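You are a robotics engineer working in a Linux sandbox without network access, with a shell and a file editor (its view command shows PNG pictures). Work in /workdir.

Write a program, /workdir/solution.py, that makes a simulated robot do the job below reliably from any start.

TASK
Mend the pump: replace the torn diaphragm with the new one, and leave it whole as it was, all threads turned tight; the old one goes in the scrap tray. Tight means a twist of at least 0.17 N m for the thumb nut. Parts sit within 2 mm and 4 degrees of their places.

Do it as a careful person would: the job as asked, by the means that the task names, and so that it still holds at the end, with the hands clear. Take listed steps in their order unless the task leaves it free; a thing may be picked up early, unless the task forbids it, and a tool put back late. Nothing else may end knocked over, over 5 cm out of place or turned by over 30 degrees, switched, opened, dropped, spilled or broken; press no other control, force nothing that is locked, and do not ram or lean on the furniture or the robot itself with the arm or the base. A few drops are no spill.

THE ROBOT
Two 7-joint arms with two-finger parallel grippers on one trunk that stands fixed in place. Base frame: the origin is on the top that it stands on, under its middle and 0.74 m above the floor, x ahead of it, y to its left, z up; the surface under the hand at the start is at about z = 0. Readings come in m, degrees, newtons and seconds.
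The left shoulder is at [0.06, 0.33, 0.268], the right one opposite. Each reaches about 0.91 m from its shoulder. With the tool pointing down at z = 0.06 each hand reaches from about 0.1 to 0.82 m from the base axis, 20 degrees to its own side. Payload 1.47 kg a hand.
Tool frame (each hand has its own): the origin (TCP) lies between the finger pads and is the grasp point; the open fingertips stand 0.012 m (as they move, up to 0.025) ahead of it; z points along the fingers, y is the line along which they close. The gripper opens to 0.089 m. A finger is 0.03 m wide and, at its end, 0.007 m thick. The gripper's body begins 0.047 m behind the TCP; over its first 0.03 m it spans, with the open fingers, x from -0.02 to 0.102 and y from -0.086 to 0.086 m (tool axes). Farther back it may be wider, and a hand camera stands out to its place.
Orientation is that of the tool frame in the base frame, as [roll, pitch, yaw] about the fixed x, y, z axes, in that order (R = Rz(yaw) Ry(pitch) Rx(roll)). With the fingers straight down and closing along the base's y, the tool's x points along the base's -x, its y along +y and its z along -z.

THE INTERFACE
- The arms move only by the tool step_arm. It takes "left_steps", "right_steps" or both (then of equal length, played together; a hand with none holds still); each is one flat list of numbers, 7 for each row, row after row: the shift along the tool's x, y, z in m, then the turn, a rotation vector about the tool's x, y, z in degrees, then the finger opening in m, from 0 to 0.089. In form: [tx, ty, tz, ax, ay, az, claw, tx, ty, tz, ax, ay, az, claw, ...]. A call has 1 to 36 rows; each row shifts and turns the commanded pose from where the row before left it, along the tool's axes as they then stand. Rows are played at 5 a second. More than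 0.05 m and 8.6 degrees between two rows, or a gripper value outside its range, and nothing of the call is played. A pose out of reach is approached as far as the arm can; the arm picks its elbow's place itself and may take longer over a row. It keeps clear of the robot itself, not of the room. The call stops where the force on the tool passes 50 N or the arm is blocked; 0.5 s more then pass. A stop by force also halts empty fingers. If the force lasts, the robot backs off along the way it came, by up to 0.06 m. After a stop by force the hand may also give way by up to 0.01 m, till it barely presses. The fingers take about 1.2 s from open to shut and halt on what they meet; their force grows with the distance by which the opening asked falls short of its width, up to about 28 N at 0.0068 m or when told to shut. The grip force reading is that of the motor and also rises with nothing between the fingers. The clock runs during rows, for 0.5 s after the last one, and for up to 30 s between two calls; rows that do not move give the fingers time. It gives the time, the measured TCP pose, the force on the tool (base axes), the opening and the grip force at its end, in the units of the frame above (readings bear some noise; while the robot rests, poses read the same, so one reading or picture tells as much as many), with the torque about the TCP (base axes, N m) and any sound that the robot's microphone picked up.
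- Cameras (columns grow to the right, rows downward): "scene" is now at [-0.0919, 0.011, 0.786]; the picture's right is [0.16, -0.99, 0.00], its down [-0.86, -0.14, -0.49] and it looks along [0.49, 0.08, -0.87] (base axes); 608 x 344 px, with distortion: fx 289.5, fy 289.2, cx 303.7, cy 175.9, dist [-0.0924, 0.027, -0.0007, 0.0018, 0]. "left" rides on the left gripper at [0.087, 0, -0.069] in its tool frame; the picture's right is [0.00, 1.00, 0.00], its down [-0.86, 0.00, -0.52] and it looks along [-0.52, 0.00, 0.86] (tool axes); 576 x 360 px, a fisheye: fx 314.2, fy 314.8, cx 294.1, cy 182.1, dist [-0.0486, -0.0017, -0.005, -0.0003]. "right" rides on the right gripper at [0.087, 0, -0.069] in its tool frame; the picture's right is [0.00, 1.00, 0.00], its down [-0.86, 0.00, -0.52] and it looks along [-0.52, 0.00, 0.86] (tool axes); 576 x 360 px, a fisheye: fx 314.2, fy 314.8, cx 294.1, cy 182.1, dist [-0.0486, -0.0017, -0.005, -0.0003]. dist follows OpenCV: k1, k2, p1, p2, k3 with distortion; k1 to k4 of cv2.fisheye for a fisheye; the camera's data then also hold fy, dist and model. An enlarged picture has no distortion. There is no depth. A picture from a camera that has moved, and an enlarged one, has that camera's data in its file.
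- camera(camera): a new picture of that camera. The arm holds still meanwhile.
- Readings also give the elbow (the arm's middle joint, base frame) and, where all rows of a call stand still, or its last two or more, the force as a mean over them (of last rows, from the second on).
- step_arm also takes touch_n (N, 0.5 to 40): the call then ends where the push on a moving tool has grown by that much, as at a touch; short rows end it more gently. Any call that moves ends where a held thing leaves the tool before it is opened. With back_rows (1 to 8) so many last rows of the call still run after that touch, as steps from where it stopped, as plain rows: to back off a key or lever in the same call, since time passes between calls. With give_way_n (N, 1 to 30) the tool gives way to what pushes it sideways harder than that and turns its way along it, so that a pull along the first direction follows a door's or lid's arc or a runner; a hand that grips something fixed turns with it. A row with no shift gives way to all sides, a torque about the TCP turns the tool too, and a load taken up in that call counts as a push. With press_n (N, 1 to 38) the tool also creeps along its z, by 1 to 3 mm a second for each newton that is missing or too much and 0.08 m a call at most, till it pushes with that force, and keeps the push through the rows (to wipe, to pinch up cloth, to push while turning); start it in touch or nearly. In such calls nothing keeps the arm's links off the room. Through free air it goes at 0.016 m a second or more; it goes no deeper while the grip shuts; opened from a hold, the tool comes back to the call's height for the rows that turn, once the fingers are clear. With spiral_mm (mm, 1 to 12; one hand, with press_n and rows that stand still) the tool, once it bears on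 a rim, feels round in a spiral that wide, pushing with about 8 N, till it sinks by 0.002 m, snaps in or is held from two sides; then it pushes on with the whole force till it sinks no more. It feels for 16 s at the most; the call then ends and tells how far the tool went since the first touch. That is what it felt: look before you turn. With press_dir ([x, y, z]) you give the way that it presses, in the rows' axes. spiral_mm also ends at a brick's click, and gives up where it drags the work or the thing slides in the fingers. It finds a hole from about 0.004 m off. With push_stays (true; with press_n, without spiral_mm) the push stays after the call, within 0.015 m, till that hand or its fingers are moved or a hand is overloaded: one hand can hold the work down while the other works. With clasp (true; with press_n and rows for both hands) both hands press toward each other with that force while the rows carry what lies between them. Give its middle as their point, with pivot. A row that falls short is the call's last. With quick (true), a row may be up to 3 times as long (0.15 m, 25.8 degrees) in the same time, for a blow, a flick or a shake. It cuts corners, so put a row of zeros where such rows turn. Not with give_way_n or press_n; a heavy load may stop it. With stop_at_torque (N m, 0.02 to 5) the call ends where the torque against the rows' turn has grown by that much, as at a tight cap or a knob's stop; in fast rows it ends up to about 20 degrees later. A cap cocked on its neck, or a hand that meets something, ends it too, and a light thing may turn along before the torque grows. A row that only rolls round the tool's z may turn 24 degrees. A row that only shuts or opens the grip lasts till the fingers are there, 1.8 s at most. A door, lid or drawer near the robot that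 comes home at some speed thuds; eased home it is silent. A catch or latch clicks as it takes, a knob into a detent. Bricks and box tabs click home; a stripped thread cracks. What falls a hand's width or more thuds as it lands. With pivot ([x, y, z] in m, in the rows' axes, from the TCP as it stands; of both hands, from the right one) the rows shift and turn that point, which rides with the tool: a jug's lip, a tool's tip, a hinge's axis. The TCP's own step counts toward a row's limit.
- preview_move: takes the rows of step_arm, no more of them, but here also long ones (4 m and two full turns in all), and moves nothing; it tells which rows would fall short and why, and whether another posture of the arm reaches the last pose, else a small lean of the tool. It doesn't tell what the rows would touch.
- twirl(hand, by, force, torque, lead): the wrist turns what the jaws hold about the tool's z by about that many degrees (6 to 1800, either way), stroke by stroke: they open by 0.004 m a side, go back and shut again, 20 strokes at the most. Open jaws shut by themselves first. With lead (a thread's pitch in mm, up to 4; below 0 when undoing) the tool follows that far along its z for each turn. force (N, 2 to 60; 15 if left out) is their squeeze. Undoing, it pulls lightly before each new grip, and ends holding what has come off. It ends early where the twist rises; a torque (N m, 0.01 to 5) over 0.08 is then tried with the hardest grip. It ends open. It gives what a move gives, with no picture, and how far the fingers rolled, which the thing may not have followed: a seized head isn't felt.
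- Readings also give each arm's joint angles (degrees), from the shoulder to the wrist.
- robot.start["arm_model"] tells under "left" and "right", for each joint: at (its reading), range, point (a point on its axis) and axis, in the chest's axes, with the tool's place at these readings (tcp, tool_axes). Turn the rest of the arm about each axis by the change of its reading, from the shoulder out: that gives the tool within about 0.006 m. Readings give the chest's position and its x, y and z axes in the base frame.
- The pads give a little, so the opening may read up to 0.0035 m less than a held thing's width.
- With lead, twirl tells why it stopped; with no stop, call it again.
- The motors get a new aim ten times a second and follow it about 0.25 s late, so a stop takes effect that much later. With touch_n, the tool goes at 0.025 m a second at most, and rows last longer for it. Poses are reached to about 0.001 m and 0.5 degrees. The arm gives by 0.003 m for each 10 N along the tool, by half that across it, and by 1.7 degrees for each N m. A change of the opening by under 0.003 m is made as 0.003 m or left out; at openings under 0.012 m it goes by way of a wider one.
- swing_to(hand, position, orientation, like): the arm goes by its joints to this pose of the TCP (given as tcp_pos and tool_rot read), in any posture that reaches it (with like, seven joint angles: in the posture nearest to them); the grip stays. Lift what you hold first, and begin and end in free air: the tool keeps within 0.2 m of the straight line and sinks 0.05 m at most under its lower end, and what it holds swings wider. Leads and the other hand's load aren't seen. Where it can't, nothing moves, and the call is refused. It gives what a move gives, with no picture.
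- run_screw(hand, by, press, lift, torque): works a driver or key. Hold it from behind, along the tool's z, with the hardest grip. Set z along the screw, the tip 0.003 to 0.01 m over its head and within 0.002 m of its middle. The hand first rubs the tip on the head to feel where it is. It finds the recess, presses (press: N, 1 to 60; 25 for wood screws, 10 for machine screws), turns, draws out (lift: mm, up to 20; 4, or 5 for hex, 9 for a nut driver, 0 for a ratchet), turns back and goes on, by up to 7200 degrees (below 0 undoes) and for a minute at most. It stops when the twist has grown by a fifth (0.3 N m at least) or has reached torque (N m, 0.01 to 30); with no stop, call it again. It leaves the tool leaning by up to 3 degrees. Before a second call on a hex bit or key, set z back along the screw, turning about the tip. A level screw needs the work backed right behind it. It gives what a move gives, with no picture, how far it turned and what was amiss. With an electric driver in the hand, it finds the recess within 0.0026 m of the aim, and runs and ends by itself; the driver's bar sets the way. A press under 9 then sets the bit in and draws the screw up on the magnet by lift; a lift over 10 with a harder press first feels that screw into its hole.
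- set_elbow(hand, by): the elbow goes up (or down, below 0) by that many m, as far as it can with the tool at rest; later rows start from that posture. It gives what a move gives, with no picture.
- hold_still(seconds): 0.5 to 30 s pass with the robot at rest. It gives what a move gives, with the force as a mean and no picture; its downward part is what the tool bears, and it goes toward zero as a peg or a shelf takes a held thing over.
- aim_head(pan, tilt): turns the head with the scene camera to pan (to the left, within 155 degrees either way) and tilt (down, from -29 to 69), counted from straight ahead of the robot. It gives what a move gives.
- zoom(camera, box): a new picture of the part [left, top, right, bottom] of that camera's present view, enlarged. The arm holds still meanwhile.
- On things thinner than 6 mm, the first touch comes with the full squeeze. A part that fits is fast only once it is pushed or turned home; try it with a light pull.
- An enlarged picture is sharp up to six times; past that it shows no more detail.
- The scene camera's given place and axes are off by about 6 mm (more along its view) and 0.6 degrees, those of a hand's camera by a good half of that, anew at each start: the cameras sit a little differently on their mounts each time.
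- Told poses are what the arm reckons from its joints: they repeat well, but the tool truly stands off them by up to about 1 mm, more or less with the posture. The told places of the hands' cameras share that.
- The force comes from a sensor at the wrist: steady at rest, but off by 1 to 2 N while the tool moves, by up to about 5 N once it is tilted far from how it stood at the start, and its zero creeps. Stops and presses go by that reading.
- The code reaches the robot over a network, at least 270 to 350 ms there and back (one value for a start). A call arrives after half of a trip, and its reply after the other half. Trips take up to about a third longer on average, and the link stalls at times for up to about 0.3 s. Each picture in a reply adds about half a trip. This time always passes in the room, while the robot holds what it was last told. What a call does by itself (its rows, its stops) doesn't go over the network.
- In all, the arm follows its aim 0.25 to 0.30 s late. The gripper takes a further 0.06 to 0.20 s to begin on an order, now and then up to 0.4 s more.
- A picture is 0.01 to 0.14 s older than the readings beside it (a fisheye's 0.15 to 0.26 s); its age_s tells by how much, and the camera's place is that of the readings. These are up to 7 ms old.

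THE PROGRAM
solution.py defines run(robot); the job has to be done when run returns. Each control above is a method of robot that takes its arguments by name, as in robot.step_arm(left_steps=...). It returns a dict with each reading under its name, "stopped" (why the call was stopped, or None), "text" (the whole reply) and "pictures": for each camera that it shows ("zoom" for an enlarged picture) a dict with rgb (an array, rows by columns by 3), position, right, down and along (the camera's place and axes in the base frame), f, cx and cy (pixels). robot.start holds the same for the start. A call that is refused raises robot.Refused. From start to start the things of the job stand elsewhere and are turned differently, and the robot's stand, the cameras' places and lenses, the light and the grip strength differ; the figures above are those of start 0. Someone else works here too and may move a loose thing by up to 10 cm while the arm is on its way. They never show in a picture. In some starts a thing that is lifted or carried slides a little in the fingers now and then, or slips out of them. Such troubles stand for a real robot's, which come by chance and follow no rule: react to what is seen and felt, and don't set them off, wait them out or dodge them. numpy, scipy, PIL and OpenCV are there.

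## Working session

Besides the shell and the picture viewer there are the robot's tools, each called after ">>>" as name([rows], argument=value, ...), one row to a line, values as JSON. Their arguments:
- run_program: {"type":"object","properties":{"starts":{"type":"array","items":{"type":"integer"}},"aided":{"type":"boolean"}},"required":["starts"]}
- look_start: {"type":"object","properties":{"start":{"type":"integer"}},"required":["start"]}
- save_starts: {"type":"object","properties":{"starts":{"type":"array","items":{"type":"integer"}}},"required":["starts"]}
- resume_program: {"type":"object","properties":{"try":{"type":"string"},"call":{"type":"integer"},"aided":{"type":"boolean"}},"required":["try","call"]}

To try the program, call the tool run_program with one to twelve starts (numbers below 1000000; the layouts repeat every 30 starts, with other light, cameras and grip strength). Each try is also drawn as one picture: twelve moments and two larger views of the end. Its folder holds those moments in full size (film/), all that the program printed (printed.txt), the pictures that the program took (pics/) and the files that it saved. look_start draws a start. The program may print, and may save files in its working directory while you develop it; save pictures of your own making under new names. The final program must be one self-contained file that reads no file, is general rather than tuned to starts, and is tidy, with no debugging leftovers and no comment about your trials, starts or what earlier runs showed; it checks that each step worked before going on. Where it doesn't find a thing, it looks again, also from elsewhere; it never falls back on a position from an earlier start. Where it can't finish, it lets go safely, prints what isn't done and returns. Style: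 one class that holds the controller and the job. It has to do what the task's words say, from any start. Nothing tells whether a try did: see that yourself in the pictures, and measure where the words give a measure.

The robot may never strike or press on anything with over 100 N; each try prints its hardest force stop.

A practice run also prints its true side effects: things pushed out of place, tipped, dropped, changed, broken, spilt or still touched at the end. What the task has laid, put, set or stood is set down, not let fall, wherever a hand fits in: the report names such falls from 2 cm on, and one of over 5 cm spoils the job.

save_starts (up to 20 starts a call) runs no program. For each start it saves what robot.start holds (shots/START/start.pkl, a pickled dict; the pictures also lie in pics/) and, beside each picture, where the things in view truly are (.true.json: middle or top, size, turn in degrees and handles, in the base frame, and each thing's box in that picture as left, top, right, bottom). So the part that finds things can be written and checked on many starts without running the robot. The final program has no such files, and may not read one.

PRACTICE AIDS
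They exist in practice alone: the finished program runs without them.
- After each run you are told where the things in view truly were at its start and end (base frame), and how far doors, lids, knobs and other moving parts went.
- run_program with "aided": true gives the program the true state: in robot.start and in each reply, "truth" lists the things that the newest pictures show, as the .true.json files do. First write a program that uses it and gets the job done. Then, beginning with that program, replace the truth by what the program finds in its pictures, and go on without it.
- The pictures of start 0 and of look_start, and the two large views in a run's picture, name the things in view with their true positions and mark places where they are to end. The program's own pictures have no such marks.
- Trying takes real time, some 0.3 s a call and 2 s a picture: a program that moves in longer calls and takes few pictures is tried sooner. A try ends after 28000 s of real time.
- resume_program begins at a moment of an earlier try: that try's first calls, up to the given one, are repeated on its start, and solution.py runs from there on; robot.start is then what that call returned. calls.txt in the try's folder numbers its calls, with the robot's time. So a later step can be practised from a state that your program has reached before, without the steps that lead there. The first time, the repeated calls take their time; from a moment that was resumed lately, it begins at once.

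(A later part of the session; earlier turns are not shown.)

View /workdir/pics/a.png

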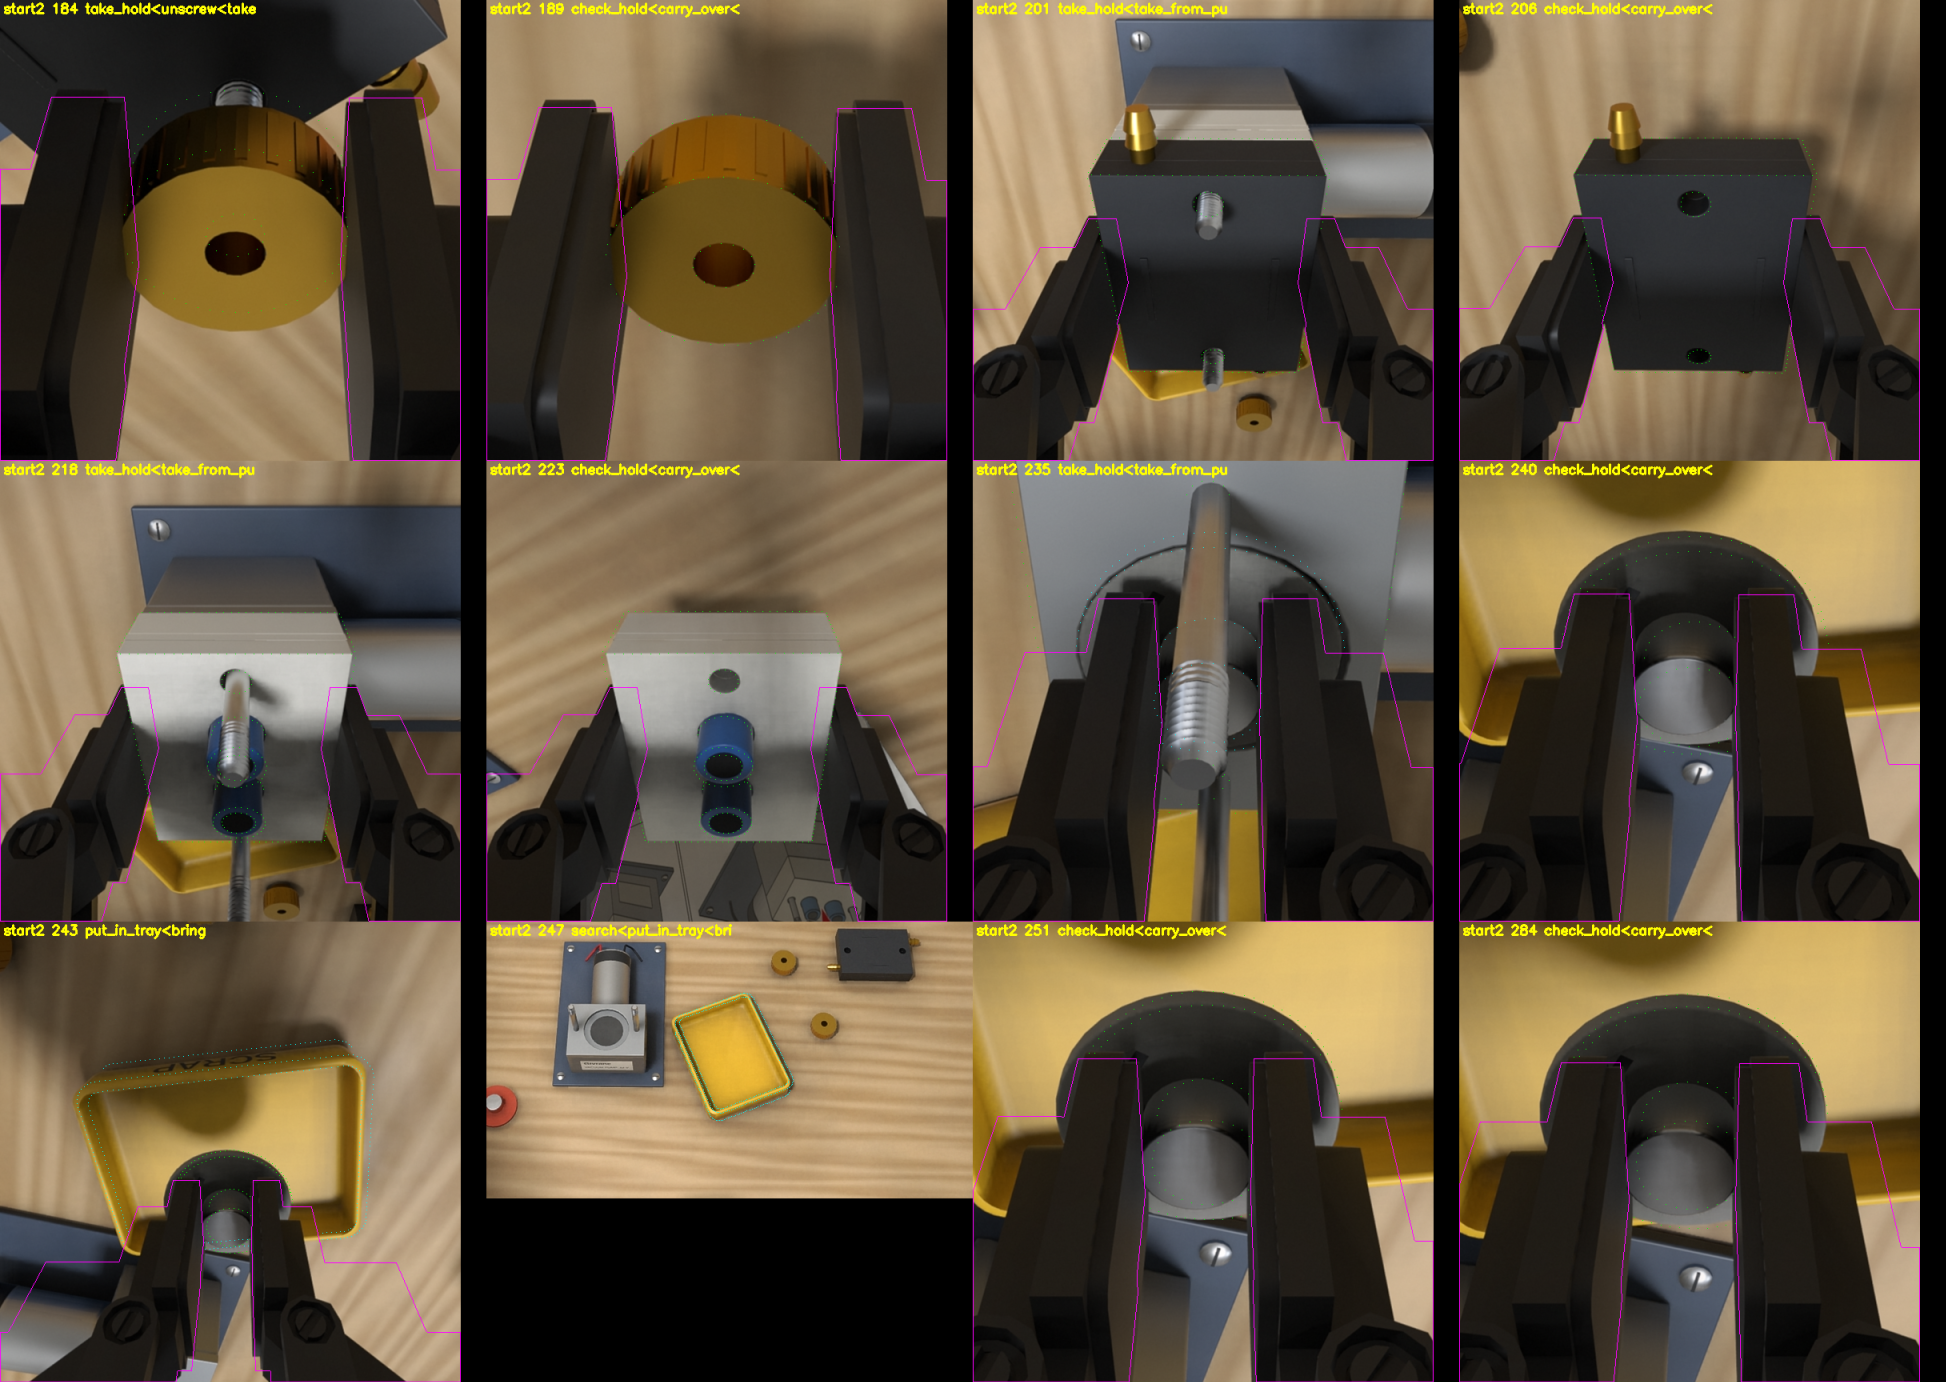

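```bash
cd /workdir && wc -l main.py && sed -n 1,420p main.py
```

```text
1052 main.py
"""Mend the pump: take it apart, swap the diaphragm, build it up again and tighten the nuts.

Things are described as a few solids each. The same description is used to find a thing in a
picture (by colour first, then by its edges) and to keep the gripper clear of it.
Poses are 4 x 4 matrices in the base frame, in metres; angles are in degrees.
"""
from itertools import product
from types import SimpleNamespace as Record

import cv2
import numpy as np
from numpy.linalg import inv, norm
from scipy.spatial.transform import Rotation

MM = 0.001
SIDE = {"left": 1, "right": -1}
SHOULDER = np.array([0.06, 0.33])
REST = np.array([0.33, 0.42, 0.35])     # the left hand's place out of the way
TRAVEL_Z = 0.15                         # the TCP clears the pump here, with any part in hand
HOVER_TIPS = 0.04                       # the fingertips clear every loose part here
STUD_TOP = 0.098
THREAD_PITCH = 1 * MM
THREAD_TURNS = 6
STROKE = 300                            # wrist roll between two grips of a nut
TWIST_NEEDED = 0.17
TWIST_AIMED = 0.25
CELL = 3 * MM                           # the bench is mapped in cells of this size
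BENCH = np.stack(np.meshgrid(np.arange(-0.1, 0.7, CELL), np.arange(-0.6, 0.6, CELL)), axis=-1)
TRIES = 5


def frame(shift=(0, 0, 0), turn=(0, 0, 0)):
    pose = np.eye(4)
    pose[:3, :3] = Rotation.from_rotvec(turn, degrees=True).as_matrix()
    pose[:3, 3] = shift
    return pose


def upright(position, yaw=0):
    return frame(position, (0, 0, yaw))


def pointing_down(position, heading):
    """The tool pose with the fingers straight down and the camera's side toward the heading."""
    return upright(position, heading) @ frame(turn=(180, 0, 0))


def raised(pose, height):
    return frame((0, 0, height)) @ pose


def apply(pose, points):
    return points @ np.swapaxes(pose[..., :3, :3], -1, -2) + pose[..., None, :3, 3]


def yaw_of(pose):
    return np.degrees(np.arctan2(pose[1, 0], pose[0, 0]))


def turn_of(pose):
    return Rotation.from_matrix(pose[:3, :3]).as_rotvec(degrees=True)


def wrap(angle, period=360):
    return (angle + period / 2) % period - period / 2


def ramp(value, low, high):
    return np.clip((value - low) / (high - low), 0, 1)


def span(half, step):
    return np.arange(-(half // step), half // step + 1) * step


def block(x, y, z, colour=None, corner=0, wall=np.inf, edges=True):
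    """An upright solid from its extents in mm, with rounded corners and hollow if asked."""
    low, high = np.sort(np.array([x, y, z], float) * MM, axis=1).T
    return Record(middle=(low + high) / 2, half=(high - low) / 2, corner=corner * MM,
                  wall=wall * MM, colour=colour, edges=edges)


def disc(radius, z, colour=None, y=0, **more):
    return block((-radius, radius), (y - radius, y + radius), z, colour, radius, **more)


def rim(solid, inset=0):
    """Points along a solid's outline in plan, and the outline's direction at each."""
    straight, radius = solid.half[:2] - solid.corner, max(solid.corner - inset, 0)
    points, tangents = [], []
    for quarter, signs in enumerate([(1, 1), (-1, 1), (-1, -1), (1, -1)]):
        count = int(np.ceil(radius / MM))
        angles = (quarter + (np.arange(count) + 0.5) / max(count, 1)) * np.pi / 2
        for normal in np.c_[np.cos(angles), np.sin(angles)]:
            points.append(straight * signs + radius * normal)
            tangents.append((-normal[1], normal[0]))
        along = np.array([(-1, 0), (0, -1), (1, 0), (0, 1)][quarter])
        start = straight * signs + radius * np.array([along[1], -along[0]])
        for distance in np.arange(MM, 2 * straight[quarter % 2], 2 * MM):
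            points.append(start + distance * along)
            tangents.append(along)
    return np.array(points) + solid.middle[:2], np.array(tangents, float)


def solid_at(solids, points, margin=0.0):
    """The index of the last solid that holds each point, or -1."""
    index = np.full(points.shape[:-1], -1)
    for number, solid in enumerate(solids):
        beyond = np.abs(points - solid.middle) - solid.half
        plan = beyond[..., :2] + solid.corner
        gap = norm(np.maximum(plan, 0), axis=-1) + np.minimum(plan.max(-1), 0) - solid.corner
        index[(gap < margin) & (gap > -solid.wall - margin) & (beyond[..., 2] < min(margin, 0))] = number
    return index


def shadowed(solids, points, eye):
    """Which points have one of the solids between them and the eye."""
    hidden = np.zeros(len(points), bool)
    rays = eye - points + 1e-9
    for solid in solids:
        walls = np.array([(solid.middle + side * solid.half - points) / rays for side in (-1, 1)])
        enter, leave = np.maximum(walls.min(0).max(1), 0), walls.max(0).min(1)
        hit = (leave > enter) & ~hidden
        shares = np.linspace(enter[hit], leave[hit], 14, axis=1)[:, 1:-1, None]
        hidden[hit] = (solid_at([solid], points[hit, None] + shares * rays[hit, None], -0.05 * MM) == 0).any(1)
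    return hidden


def top_of(thing, pose, plan, margin=0.0):
    """The height of a thing's upper surface over points in plan, and the solid that forms it."""
    heights = apply(pose, thing.edges)[:, 2]
    levels = np.arange(heights.max() - MM / 2, heights.min(), -MM)
    columns = np.dstack([np.repeat(plan[:, None], len(levels), 1), np.tile(levels, (len(plan), 1))])
    index = solid_at(thing.solids, apply(inv(pose), columns), margin)
    first = (index >= 0).argmax(1)
    index = index[np.arange(len(plan)), first]
    return np.where(index >= 0, levels[first] + MM / 2, 0), index


def describe(name, solids, period, threaded=False, **more):
    """A thing with its edges; period is the turn after which it looks the same (0: round)."""
    edges, tangents = [], []
    for solid in (s for s in solids if s.edges):
        low, high = solid.middle[2] - solid.half[2], solid.middle[2] + solid.half[2]
        for inset, z in product([0, solid.wall] if solid.wall < np.inf else [0], (low, high)):
            points, along = rim(solid, inset)
            edges += [(*point, z) for point in points]
            tangents += [(*direction, 0) for direction in along]
        if not solid.corner:
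            for signs, z in product(product((-1, 1), (-1, 1)), np.arange(low + MM, high, 2 * MM)):
                edges.append((*(solid.middle[:2] + solid.half[:2] * signs), z))
                tangents.append((0, 0, 1))
    edges = np.array(edges)
    return Record(name=name, solids=solids, period=period, edges=edges, tangents=np.array(tangents),
                  radius=norm(edges[:, :2], axis=1).max(), height=edges[:, 2].max(), threaded=threaded,
                  pose=None, lost=False, **more)


class PumpMender:
    """The controller of both arms and the job that it does."""

    def __init__(self, robot):
        self.robot = robot
        self.state = robot.start
        self.hand = "left"
        self.opening = {hand: min(robot.start[hand + "_finger_gap"], 0.089) for hand in SIDE}
        self.mount = {hand: inv(self.tool(hand)) @ self.told_pose(robot.start["pictures"][hand])
                      for hand in SIDE}
        self.scene_shift = np.eye(4)
        self.bench_colour = {}
        self.pump_for = {}
        self.clutter = np.zeros(BENCH.shape[:2])
        self.held = None
        self.in_hand = None
        self.describe_things()

    # ------------------------------------------------------------------ the things of the job

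    def describe_things(self):
        """Sizes in mm. The pump's x runs from its stack to its motor, its y along the studs."""
        wide, long, studs = (-27, 27), (-37, 37), (-29, 29)
        base = [block((-40, 125), (-55, 55), (0, 4), "slate"), block(wide, long, (4, 50), "pale"),
                block((27, 95), (-17, 17), (4, 45), edges=False)]
        base += [disc(3, (50, STUD_TOP / MM), y=y) for y in studs]

        def plate(z):
            return [block(wide, long, (z, z + 20), "pale")] + [disc(3.5, (z, z + 20), y=y) for y in studs]

        def head(z):
            return ([block(wide, long, (z, z + 18), "dark")] + [disc(3.5, (z, z + 18), y=y) for y in studs]
                    + [block((-19 * s, -13 * s), (37 * s, 50 * s), (z + 6, z + 12), edges=False) for s in (-1, 1)])

        def nut(z, y=0):
            return [disc(7, (z, z + 5), "brass", y), disc(12.5, (z + 5, z + 15), "brass", y),
                    disc(3.25, (z, z + 15), y=y)]

        def diaphragm(name, colour):
            return describe(name, [disc(21, (0, 4), colour), disc(8, (4, 14))], 0,
                            seat=frame((0, 0, 0.046)), width=0.016, opening=0.032, grip_z=0.0315)

        valves = [disc(7, (20, 30), "blue", y) for y in (-11, 11)] + [disc(4.5, (29, 30), y=y) for y in (-11, 11)]
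        self.whole_pump = describe("pump", base + plate(50) + head(70) + nut(88, -29) + nut(88, 29), 360)
        self.pump = describe("pump body", base, 360)
        self.tray = describe("scrap tray", [block((-53, 53), (-40.5, 40.5), (0, 4), "brass", 8, edges=False),
                                            block((-55, 55), (-42.5, 42.5), (0, 22), "brass", 10, 4)], 180)
        self.old = diaphragm("torn diaphragm", "pale")
        self.new = diaphragm("new diaphragm", "red")
        self.plate = describe("valve plate", plate(0) + valves, 180,
                              seat=frame((0, 0, 0.05)), width=0.054, opening=0.074, grip_z=0.0255)
        self.head = describe("pump head", head(0), 180,
                             seat=frame((0, 0, 0.07)), width=0.054, opening=0.074, grip_z=0.0255)
        self.nuts = [describe(name + " thumb nut", nut(0), 0, True, seat=frame((0, y * MM, 0.088)),
                              width=0.025, opening=0.04, grip_z=0.029)
                     for name, y in zip(("first", "second"), studs)]
        self.things = [self.pump, self.tray, self.old, self.new, self.plate, self.head, *self.nuts]

    def seat_of(self, thing):
        return self.pump.pose @ thing.seat

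    def on_seat(self, thing):
        """Whether the thing was last known to be at its place in the pump, or above it."""
        offset = thing.pose[:3, 3] - self.seat_of(thing)[:3, 3]
        return norm(offset[:2]) < 3 * MM and offset[2] > -3 * MM

    @staticmethod
    def fingertip(gap):
        """How far the fingertips stand ahead of the TCP at an opening."""
        return np.interp(gap, (0.024, 0.04, 0.054, 0.07, 0.089), (0.0254, 0.0244, 0.0224, 0.0189, 0.0124))

    def gripper(self, gap):
        """The fingers, their links and last the gripper's body, as solids in the tool frame."""
        tip, inner = self.fingertip(gap) / MM, gap / MM / 2
        parts = [(13, 0, 8, 0), (16, 0, 15, 15), (18, 4, 30, 35), (20, 15, 50, 52)]
        solids = [block((-half, half), (side * (inner + near), side * (inner + far)), (tip - back - 25, tip - back))
                  for (half, near, far, back), side in product(parts, (-1, 1))]
        return solids + [block((-20, 102), (-86, 86), (-77, -47))]

    # ------------------------------------------------------------------ moving

    def call(self, control, **arguments):
        self.state = getattr(self.robot, control)(**arguments)
        return self.state["stopped"]

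    def read(self, name):
        return np.array(self.state[f"{self.hand}_{name}"])

    def tool(self, hand=None):
        hand = hand or self.hand
        turn = Rotation.from_euler("xyz", self.state[hand + "_tool_rot"], degrees=True)
        return frame(self.state[hand + "_tcp_pos"], turn.as_rotvec(degrees=True))

    def wind(self):
        """How far the wrist is from the middle of its range; it grows with the heading."""
        return SIDE[self.hand] * self.read("joint angles")[6]

    def flat(self, steps):
        rows = [(*step[:3, 3], *turn_of(step), self.opening[self.hand]) for step in steps]
        return {self.hand + "_steps": [float(value) for row in rows for value in row]}

    def play(self, steps, **options):
        """Plays steps given in the tool frame. Returns why they were stopped, or None."""
        for first in range(0, len(steps), 36):
            stopped = self.call("step_arm", **self.flat(steps[first:first + 36]), **options)
            if stopped:
                return stopped
        return None

    def steps_to(self, goal, pace, turn_pace=8.0):
        """A straight way to a pose that turns the way round in which the wrist has room."""
        start = self.tool()
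        turn = wrap(yaw_of(goal) - yaw_of(start) + self.wind()) - self.wind()
        leans = [turn_of(pose @ inv(pointing_down((0, 0, 0), yaw_of(pose)))) for pose in (start, goal)]
        shift, tilt = goal[:3, 3] - start[:3, 3], leans[1] - leans[0]
        count = int(max(norm(shift) / pace, (abs(turn) + norm(tilt)) / turn_pace)) + 1
        poses = [frame(start[:3, 3] + share * shift, leans[0] + share * tilt)
                 @ pointing_down((0, 0, 0), yaw_of(start) + share * turn)
                 for share in np.linspace(0, 1, count + 1)]
        return [inv(before) @ after for before, after in zip(poses, poses[1:])]

    def move(self, goal, pace=0.03, **options):
        return self.play(self.steps_to(goal, pace), **options)

    def lift(self, height, pace=0.02, **options):
        return self.move(raised(self.tool(), height), pace, **options)

    def roll(self, angle, advance=0.0, **options):
        count = int(abs(angle) / 24) + 1
        return self.play([frame((0, 0, advance / count), (0, 0, angle / count))] * count, **options)

    def jaws(self, opening):
        self.opening[self.hand] = opening
        self.play([frame()])

    def reaches(self, goal):
        steps = self.steps_to(goal, 0.04, 20)
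        return "short" not in self.robot.preview_move(**self.flat(steps))["text"]

    def travel(self, goal):
        """Goes up, over and down to a pose. Returns whether it got there."""
        start = self.tool()
        level = max(TRAVEL_Z, start[2, 3], goal[2, 3])
        over = raised(goal, level - goal[2, 3])
        if level - start[2, 3] > 5 * MM and self.lift(level - start[2, 3]):
            return False
        if self.move(over, 0.03 if self.held else 0.04):
            return False
        if level - goal[2, 3] > 2 * MM and self.move(goal):
            return False
        return norm(self.tool()[:3, 3] - goal[:3, 3]) < 5 * MM

    def rest(self):
        place = REST * (1, SIDE[self.hand], 1)
        if norm(self.tool()[:3, 3] - place) > 0.02:
            self.travel(pointing_down(place, -110 * SIDE[self.hand]))

    def use(self, hand):
        if hand != self.hand:
            self.rest()
            self.hand = hand
        self.pump.pose = self.pump_for.get(hand, self.pump.pose)

    def ease(self, hand, places):
        """How far places in plan lie inside the ring in which a hand works well on the bench."""
        distance = norm(np.asarray(places)[..., :2] - SHOULDER * (1, SIDE[hand]), axis=-1)
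        return np.minimum(distance - 0.21, 0.72 - distance)

    def use_hand_for(self, *things):
        """Keeps the present hand if it reaches the things well, else takes the better one."""
        ease = {hand: self.ease(hand, [thing.pose[:3, 3] for thing in things]).min() for hand in SIDE}
        if ease[self.hand] < 0.03:
            self.use(max(ease, key=ease.get))

    # ------------------------------------------------------------------ pictures

    @staticmethod
    def told_pose(picture):
        pose = np.eye(4)
        pose[:3] = np.stack([picture[key] for key in ("right", "down", "along", "position")], axis=1)
        return pose

    def look(self, middle, radius, camera=None):
        """An enlarged picture of a ball of that radius, with the maps that finding needs."""
        camera = camera or self.hand
        if camera == "scene":
            lens = self.robot.camera(camera=camera)["pictures"][camera]
            pose = self.scene_shift @ self.told_pose(lens)
        else:
            self.call("hold_still", seconds=0.5)
            lens = self.robot.start["pictures"][camera]
            pose = self.tool() @ self.mount[camera]
        ray = apply(inv(pose), np.array([middle]))[0]
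        size = np.array(lens["rgb"].shape[1::-1])
        centre = lens["f"] * np.arctan2(ray[:2], ray[2]) + (lens["cx"], lens["cy"])
        half = np.clip(lens["f"] * np.arctan(radius / norm(ray)), 30, size[1] / 2)
        centre = np.clip(centre, half, size - half)
        box = [int(value) for value in (*(centre - half), *(centre + half))]
        picture = self.robot.zoom(camera=camera, box=box)["pictures"]["zoom"]
        view = Record(camera=camera, pose=pose, tool=self.tool(), gap=float(self.read("finger_gap")),
                      rgb=picture["rgb"].astype(np.float32), f=picture["f"],
                      centre=np.array([picture["cx"], picture["cy"]]))
        self.prepare(view)
        return view

    def prepare(self, view):
        """Marks what the gripper hides and sorts the colours, relative to the bench's own."""
        view.hidden = np.zeros(view.rgb.shape[:2], np.float32)
        if view.camera != "scene":
            for solid in self.gripper(view.gap)[:-1]:
                corners = solid.middle + solid.half * list(product((-1, 1), repeat=3))
                self.cover(view, view.hidden, apply(view.tool, corners))
        red, green, blue = np.log(cv2.GaussianBlur(view.rgb, (0, 0), 1) + 4).transpose(2, 0, 1)
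        tones = np.dstack([red - green, blue - green, green])
        if view.camera not in self.bench_colour:
            usual = np.median(tones[::4, ::4], axis=(0, 1))
            self.bench_colour[view.camera] = np.median(tones[norm((tones - usual)[..., :2], axis=2) < 0.2], axis=0)
        warm, cool, light = (tones - self.bench_colour[view.camera]).transpose(2, 0, 1)
        grey = ramp(cool, 0.04, 0.16) * ramp(warm, -0.6, -0.45)
        colours = dict(bench=ramp(abs(warm), 0.2, 0.12) * ramp(abs(cool), 0.26, 0.16) * ramp(light, -1.1, -0.8),
                       red=ramp(warm, 0.28, 0.45) * ramp(cool, -0.5, -0.3),
                       brass=ramp(cool, -0.25, -0.5),
                       blue=ramp(warm, -0.4, -0.6),
                       slate=ramp(cool, 0.25, 0.42) * ramp(light, -0.1, -0.4),
                       dark=grey * ramp(light, -0.3, -0.6),
                       pale=grey * ramp(light, -0.8, -0.5))
        view.colours = {name: (share * (1 - view.hidden)).astype(np.float32) for name, share in colours.items()}

    @staticmethod
    def project(view, points):
        return view.f * points[..., :2] / np.maximum(points[..., 2:], 0.01) + view.centre

    def cover(self, view, mask, points):
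        pixels = self.project(view, apply(inv(view.pose), points))
        cv2.fillConvexPoly(mask, cv2.convexHull(pixels.round().astype(np.int32)), 1)

    @staticmethod
    def sample(image, pixels, outside=0):
        flat = pixels.reshape(-1, *pixels.shape[-2:]).astype(np.float32)
        values = cv2.remap(image, flat, None, cv2.INTER_LINEAR, borderValue=outside)
        return values.reshape(pixels.shape[:-1] + image.shape[2:])

    def contrast(self, view, pixels, normals, blur):
        """The step in colour across the given directions at these pixels, in grey levels."""
        smooth = cv2.GaussianBlur(view.rgb, (0, 0), blur)
        slopes = [self.sample(cv2.Sobel(smooth, -1, 1 - axis, axis), pixels) * normals[..., axis, None]
                  for axis in (0, 1)]
        return norm(slopes[0] + slopes[1], axis=-1) * blur / 4

    def visible_edges(self, view, thing, seen):
        """The edge points in sight of a thing at a pose in the camera's frame, and their normals."""
        clear = ~shadowed(thing.solids, thing.edges, inv(seen)[:3, 3])
        points = apply(seen, thing.edges)
        pixels = self.project(view, points)
        in_tool = apply(inv(view.tool) @ view.pose, points)
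        between_fingers = (abs(in_tool[:, 1]) < view.gap / 2) & (view.camera != "scene")
        covered = self.sample(view.hidden, pixels, outside=2)
        clear &= (covered < 0.5) | ((covered < 1.01) & between_fingers)
        tangents = self.project(view, apply(seen, thing.edges + 0.1 * MM * thing.tangents)) - pixels
        normals = tangents[:, ::-1] * (1, -1) / (norm(tangents, axis=1)[:, None] + 1e-9)
        return thing.edges[clear], normals[clear]
```

```bash
cd /workdir && sed -n 420,760p main.py
```

```text
    def snap(self, view, thing, poses, tolerance):
        """Of many poses close together, the one whose edges lie best on the picture's."""
        seen = inv(view.pose) @ poses
        usual = seen[len(seen) // 2]
        edges, normals = self.visible_edges(view, thing, usual)
        if len(edges) < 10:
            return poses[len(poses) // 2]
        blur = np.clip(tolerance * view.f / usual[2, 3], 1, 8)
        step = self.contrast(view, self.project(view, apply(seen, edges)), normals, blur)
        return poses[(step / (step + 20)).mean(1).argmax()]

    def match(self, view, thing, seen, reach):
        """Looks across each edge of the thing for the picture's edge, up to reach away."""
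        edges, normals = self.visible_edges(view, thing, seen)
        if len(edges) < 10:
            return None
        points = apply(seen, edges)
        scale = view.f / points[:, 2]
        offsets = np.linspace(-1, 1, 41) * np.maximum(reach * scale, 3)[:, None]
        pixels = self.project(view, points)[:, None] + offsets[..., None] * normals[:, None]
        step = self.contrast(view, pixels, normals[:, None], 1.2)
        best = (step * np.exp(-np.linspace(-0.6, 0.6, 41) ** 2)).argmax(1)
        rows = np.arange(len(edges))
        weight = step[rows, best] / (step[rows, best] + 12) * (best % 40 > 0)
        return Record(edges=edges, normals=normals, pixels=pixels[rows, best], weight=weight, scale=scale)

    def fit(self, views, thing, seen_at, spread, first=None):
        """Adjusts numbers until the thing's edges lie on those of the pictures.

        seen_at(numbers, view) is the thing's pose in that camera's frame, spread how far each
        number may well be from zero. Returns the numbers and the share of edges that agree.
        """
        spread = np.array(spread, float)
        numbers = np.zeros(len(spread))

        def errors(trial):
            return np.concatenate([
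                ((self.project(view, apply(seen_at(trial * spread, view), m.edges)) - m.pixels) * m.normals).sum(1)
                / m.scale for view, m in zip(views, matches)]) / MM

        for reach in (2.5, 1.8, 1.2, 0.8):
            poses = first or [seen_at(numbers * spread, view) for view in views]
            matches = [self.match(view, thing, seen, reach * MM) for view, seen in zip(views, poses)]
            if None in matches:
                return numbers * spread, 0.0
            strength = np.concatenate([m.weight for m in matches])
            blur = np.concatenate([np.maximum(0.25, 0.6 / m.scale / MM) for m in matches])
            for width in (8, 4, 2, 1) if first else (reach / 2, reach / 3):
                error = errors(numbers)
                slopes = np.array([errors(numbers + 0.01 * unit) - error for unit in np.eye(len(spread))]) / 0.01
                weighted = slopes * strength / (1 + (error / width) ** 2)
                numbers -= np.linalg.solve(weighted @ slopes.T + np.eye(len(spread)), weighted @ error + numbers)
            first = None
        return numbers * spread, float(np.mean(strength * np.exp(-0.5 * (errors(numbers) / blur) ** 2)))

    def settle(self, view, thing, pose, spread):
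        """Fits a pose to one picture; spread holds three shifts and three turns in its own frame."""
        numbers, agreement = self.fit(
            [view], thing, lambda x, v: inv(v.pose) @ pose @ frame(x[:3], x[3:]), spread)
        return pose @ frame(numbers[:3], numbers[3:]), agreement

    def home_in(self, view, thing, pose, reach, depth=0.0):
        """Finds an upright thing by its edges within reach of a pose; depth frees its height."""
        step = max(reach / 12, MM / 2)
        turns = span(5, 2.5) if thing.period else [0]
        nearby = np.array([upright((x, y, 0), yaw) for x, y, yaw
                           in product(span(reach, step), span(reach, step), turns)])
        pose = self.snap(view, thing, pose @ nearby, 0.7 * step)
        return self.settle(view, thing, pose, (5 * MM, 5 * MM, depth, 0, 0, 5 if thing.period else 0))

    @staticmethod
    def skin(thing):
        """Points on a thing's top, grouped by colour, and a ring of points just outside it."""
        step = thing.radius / 12
        plan = np.array(list(product(span(thing.radius * 1.4, step), repeat=2)))
        height, index = top_of(thing, np.eye(4), plan)
        colours = np.array([solid.colour for solid in thing.solids] + [None])[index]
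        groups = {colour: np.c_[plan, height][colours == colour] for colour in sorted(set(colours) - {None})}
        main = max(groups, key=lambda colour: len(groups[colour]))
        inside = (index >= 0).astype(np.uint8).reshape(int(np.sqrt(len(plan))), -1)
        distance = cv2.distanceTransform(1 - inside, cv2.DIST_L2, 3).ravel()
        ring = np.c_[plan, np.full(len(plan), np.median(groups[main][:, 2]))][(distance > 1.5) & (distance < 3.5)]
        patches = [(colour, points, 1 / len(groups)) for colour, points in groups.items()] + [(main, ring, -0.5)]
        return [(colour, points[::len(points) // 40 + 1], weight) for colour, points, weight in patches]

    def likeness(self, view, skin, poses):
        """How well the picture's colours suit a thing at each of these poses, up to 1."""
        seen = inv(view.pose) @ poses
        return sum(weight * self.sample(view.colours[colour], self.project(view, apply(seen, points))).mean(-1)
                   for colour, points, weight in skin)

    def candidates(self, view, thing, near, radius):
        """The best fits of a thing standing within radius of a place: (pose, likeness, agreement)."""
        skin = self.skin(thing)
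        step = max(min(thing.radius / 8, 8 * MM), radius / 70)
        plan = np.array(list(product(span(radius, step), repeat=2))) + near[:2]
        floor = self.on_bench(self.relief(thing, clutter=False), plan)
        poses = np.array([[upright((0, 0, 0), yaw)] * len(plan) for yaw in np.arange(0, thing.period or 1, 7.5)])
        poses[..., :3, 3] = np.c_[plan, floor]
        scores = np.concatenate([self.likeness(view, skin, layer) for layer in poses])
        poses = poses.reshape(-1, 4, 4)
        found = []
        while len(found) < 3 and scores.max() > 0.25:
            rough = poses[scores.argmax()]
            scores[norm(poses[:, :2, 3] - rough[:2, 3], axis=1) < thing.radius * 0.7] = 0
            pose, agreement = self.home_in(view, thing, rough, 1.5 * step)
            found.append((pose, float(self.likeness(view, skin, pose)), agreement))
        return found

    def find(self, view, thing, near, radius):
        """Updates a thing's pose from a picture. Returns whether it was seen."""
        found = [(likeness + agreement, pose) for pose, likeness, agreement
                 in self.candidates(view, thing, near, radius) if likeness > 0.35 and agreement > 0.25]
        twins = [nut for nut in self.nuts if nut is not thing and thing.threaded]
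        found = [(score, pose) for score, pose in found
                 if all(norm(twin.pose[:3, 3] - pose[:3, 3]) > 0.015 for twin in twins)]
        if not found:
            return False
        pose = max(found, key=lambda entry: entry[0])[1]
        if thing.period == 180 and thing.pose is not None and abs(wrap(yaw_of(pose) - yaw_of(thing.pose))) > 90:
            pose = pose @ frame(turn=(0, 0, 180))
        thing.pose = pose
        return True

    # ------------------------------------------------------------------ room on the bench

    @staticmethod
    def on_bench(grid, plan):
        cells = np.clip(np.rint((plan - BENCH[0, 0]) / CELL).astype(int), 0, np.array(grid.shape[::-1]) - 1)
        return grid[cells[..., 1], cells[..., 0]]

    def relief(self, without, clutter=True):
        """The height of everything on the bench but one thing."""
        heights = self.clutter * clutter
        for thing in self.things:
            if thing is not without and thing is not self.held and thing.pose is not None:
                near = norm(BENCH - thing.pose[:2, 3], axis=2) < thing.radius + 2 * CELL
                heights[near] = np.maximum(heights[near], top_of(thing, thing.pose, BENCH[near], CELL / 3)[0])
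        return heights

    def map_clutter(self, view):
        """Takes whatever is neither bare bench nor a known thing as an obstacle; big ones as tall."""
        bare = view.colours["bench"].copy()
        for thing in (self.whole_pump, self.tray, self.new):
            around = thing.edges[:, None] + 6 * MM * np.array(list(product((-1, 1), (-1, 1), (0,))))
            self.cover(view, bare, apply(thing.pose, around.reshape(-1, 3)))
        ground = np.dstack([BENCH, np.zeros(BENCH.shape[:2])])
        taken = self.sample(bare, self.project(view, apply(inv(view.pose), ground))) < 0.5
        taken = cv2.morphologyEx(taken.astype(np.uint8), cv2.MORPH_OPEN, np.ones((3, 3), np.uint8))
        big = cv2.morphologyEx(cv2.morphologyEx(taken, cv2.MORPH_CLOSE, np.ones((5, 5), np.uint8)),
                               cv2.MORPH_OPEN, np.ones((25, 25), np.uint8))
        self.clutter = np.where(big, 0.3, 0.05 * taken)

    @staticmethod
    def distance_to(obstacles):
        return cv2.distanceTransform((~obstacles).astype(np.uint8), cv2.DIST_L2, 5) * CELL

    def room(self, thing, relief, places, headings, height):
        """The least gap beside the open gripper with its TCP at a height, by heading and place."""
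        gaps = np.full((len(headings), len(places)), np.inf)
        for solid in self.gripper(thing.opening):
            free = self.distance_to(relief > height - solid.middle[2] - solid.half[2] - MM)
            probes = np.array(list(product(*[np.linspace(-half, half, int(half / 0.006) + 2)
                                             for half in solid.half[:2]], [0]))) + solid.middle
            for row, heading in zip(gaps, headings):
                turned = apply(pointing_down((0, 0, 0), heading), probes)[:, :2]
                np.minimum(row, self.on_bench(free, places[:, None] + turned).min(1), out=row)
        return gaps

    def awkwardness(self, headings):
        """A cost for headings that wind the wrist far or swing the camera away from the robot."""
        wind = abs(wrap(headings - yaw_of(self.tool()) + self.wind()))
        return 0.1 * ramp(wind, 30, 120) + 2 * ramp(wind, 120, 165) + 0.4 * ramp(abs(wrap(headings)), 90, 0)

    def roomy_grips(self, thing, pose):
        """The tool poses that hold a thing standing at a pose, the roomiest first."""
        headings = yaw_of(pose) + np.array([-90, 90]) if thing.period else np.arange(0, 360, 15)
        position = pose[:3, 3] + (0, 0, thing.grip_z)
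        gaps = self.room(thing, self.relief(thing), position[None, :2], headings, position[2])[:, 0]
        cost = self.awkwardness(headings) + ramp(gaps, 0.02, 0) + (gaps < CELL)
        return [pointing_down(position, heading) for heading in headings[np.argsort(cost)]]

    def free_place(self, thing):
        """A pose on bare bench near the pump for the held thing, with room to take it up again."""
        relief = self.relief(thing)
        places = np.array(list(product(span(0.3, 0.012), repeat=2))) + self.pump.pose[:2, 3]
        around = self.on_bench(self.distance_to(relief > 0), places) - thing.radius
        ease = self.ease(self.hand, places)
        possible = (around > 0.005) & (ease > 0)
        if not possible.any():
            raise RuntimeError(f"there is no room for the {thing.name}")
        places, around, ease = places[possible], around[possible], ease[possible]
        headings = np.arange(0, 360, 30)
        gaps = self.room(thing, relief, places, headings, thing.grip_z)
        cost = (self.awkwardness(headings)[:, None] + 3 * ramp(gaps, 0.025, 0) + ramp(around, 0.04, 0)
                + ramp(ease, 0.06, 0) + 2 * norm(places - self.pump.pose[:2, 3], axis=1))
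        heading, place = np.unravel_index(cost.argmin(), cost.shape)
        return self.standing((*places[place], 0), headings[heading])

    # ------------------------------------------------------------------ getting to know the bench

    def scan_bench(self):
        """Finds the pump, the tray and the new diaphragm with the scene camera."""
        wanted = [self.whole_pump, self.tray, self.new]
        for pan, tilt in ((0, 60), (30, 58), (-30, 58), (0, 45)):
            self.call("aim_head", pan=pan, tilt=tilt)
            middle = np.array([0.25, 0.3 * np.sin(np.radians(pan)), 0])
            view = self.look(middle, 0.33, "scene")
            for thing in wanted:
                if thing.pose is None:
                    self.find(view, thing, middle, 0.3)
            if all(thing.pose is not None for thing in wanted):
                return view
        missing = [thing.name for thing in wanted if thing.pose is None]
        raise RuntimeError("could not find the " + " and the ".join(missing))

    def survey(self):
        """Views the pump from all round, to get its pose and the hand camera's true mounting."""
        pump, hand = self.whole_pump, self.hand
        for start in (135, 115):
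            views, poses = [], []
            for wind, height in zip(start - np.array([0, 85, 170, 255]), (0.2, 0.15, 0.2, 0.15)):
                if views:
                    self.roll(self.wind() - wind)
                heading = yaw_of(self.tool()) + wind - self.wind()
                self.travel(pointing_down(pump.pose[:3, 3] + (0, 0, height), heading))
                view = self.look(pump.pose[:3, 3] + (0, 0, 0.05), 0.1 if views else 0.16)
                pose, agreement = self.home_in(view, pump, pump.pose, 0.03, depth=4 * MM)
                if agreement > 0.4:
                    views.append(view)
                    poses.append(pose)
            if len(views) < 3:
                continue
            guess = upright((*np.mean([pose[:2, 3] for pose in poses], axis=0), 0), yaw_of(poses[0]))
            numbers, agreement = self.fit(
                views, pump, lambda x, v: inv(v.pose @ frame(x[:3], x[3:6])) @ guess @ upright((*x[6:8], 0), x[8]),
                [4 * MM] * 3 + [0.3] * 3 + [0.02, 0.02, 5], [inv(v.pose) @ pose for v, pose in zip(views, poses)])
            if agreement > 0.25:
                self.mount[hand] = self.mount[hand] @ frame(numbers[:3], numbers[3:6])
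                pump.pose = self.pump_for[hand] = guess @ upright((*numbers[6:8], 0), numbers[8])
                return
        raise RuntimeError("could not measure the pump")

    def get_bearings(self):
        for hand in SIDE:
            self.hand = hand
            self.rest()
        view = self.scan_bench()
        rough = self.whole_pump.pose
        places = [thing.pose[:3, 3] for thing in (self.whole_pump, self.tray, self.new)]
        for hand in sorted(SIDE, key=lambda hand: self.ease(hand, places).min()):
            self.use(hand)
            self.survey()
        self.use(self.hand)
        self.scene_shift = frame(self.pump.pose[:3, 3] - rough[:3, 3])
        view.pose = self.scene_shift @ view.pose
        for thing in (self.tray, self.new):
            thing.pose = self.scene_shift @ thing.pose
        for thing in (self.old, self.plate, self.head, *self.nuts):
            thing.pose = self.seat_of(thing)
        self.map_clutter(view)

    def search(self, thing):
        """Looks for a thing that is not where it was, from one viewpoint after another."""
        near = thing.pose[:3, 3] * (1, 1, 0)
        for radius in (0.14, 0.3):
            self.rest()
            if self.find(self.look(near, radius, "scene"), thing, near, radius):
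                return
            for heading in (180, -90 * SIDE[self.hand]):
                above = pointing_down((*np.clip(near[:2], (0.2, -0.2), (0.32, 0.2)), 0.25), heading)
                if self.travel(above) and self.find(self.look(near, radius), thing, near, radius):
                    return
        raise RuntimeError(f"could not find the {thing.name}")

    # ------------------------------------------------------------------ taking and putting

    def standing(self, position, heading):
        """The held thing's upright pose at a position when the tool has that heading."""
        return upright(position, heading - yaw_of(inv(self.in_hand)))

    def grasp(self, thing):
        """Shuts the jaws. Returns whether they hold something of the thing's width."""
        self.jaws(0.0)
        return abs(self.read("finger_gap") - thing.width + MM) < 3 * MM

    def let_go(self, thing):
        if self.held:
            thing.pose = self.tool() @ self.in_hand
        self.held = None
        self.jaws(thing.opening)

    def still_held(self):
        """Checks the grip; a thing that has left it is to be looked for near the hand."""
        if self.held and self.read("finger_gap") < self.held.width - 5 * MM:
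            print(f"The {self.held.name} has left the fingers.")
            thing = self.held
            self.let_go(thing)
            thing.lost = True
        return self.held is not None

    def take_hold(self, thing, pose):
        """Measures how the thing, gripped where it stands, lies in the hand."""
        view = self.look(pose[:3, 3] + (0, 0, thing.height / 2), thing.radius + 0.012)
        pose, agreement = self.home_in(view, thing, pose, 3 * MM)
        self.held, self.in_hand, self.agreement = thing, inv(view.tool) @ pose, agreement

    def check_hold(self):
        """Looks whether the held thing has slid between the pads, and if so measures it anew."""
        thing = self.held
        view = self.look((self.tool() @ self.in_hand)[:3, 3] + (0, 0, thing.height / 2), thing.radius + 0.012)
        if not self.still_held():
            return False
        expected = view.tool @ self.in_hand
        pose, agreement = self.settle(view, thing, expected, (MM, MM, 0, 0, 0, 0))
        if norm(pose[:3, 3] - expected[:3, 3]) < 0.4 * MM and agreement > 0.75 * self.agreement:
            return True
        pads = frame((0, 0, 0.015))

        def slid(x, z, pitch):
            return view.tool @ pads @ frame((x, 0, z), (0, pitch, 0)) @ inv(pads) @ self.in_hand

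        slides = list(product(span(8 * MM, MM), span(10 * MM, MM), span(20, 4)))
        poses = np.array([slid(*slide) for slide in slides])
        rough = slides[int(norm(poses - self.snap(view, thing, poses, 0.6 * MM), axis=(1, 2)).argmin())]
        numbers, self.agreement = self.fit([view], thing, lambda x, v: inv(v.pose) @ slid(*(rough + x)),
                                           (3 * MM, 3 * MM, 6))
        self.in_hand = inv(view.tool) @ slid(*(rough + numbers))
        print(f"The {thing.name} has slid in the fingers.")
        return True

    def seat_heading(self):
        """The heading at which the fingers pass between the studs, with the wrist least wound."""
        headings = yaw_of(self.pump.pose) + np.array([-90, 90])
        return headings[self.awkwardness(headings).argmin()]

    def reach_down(self, grip):
        """Lowers the open hand round a thing. Returns whether nothing was in the way."""
        self.move(raised(grip, self.tool()[2, 3] - grip[2, 3]))
        if self.move(grip, 4 * MM, touch_n=5):
```

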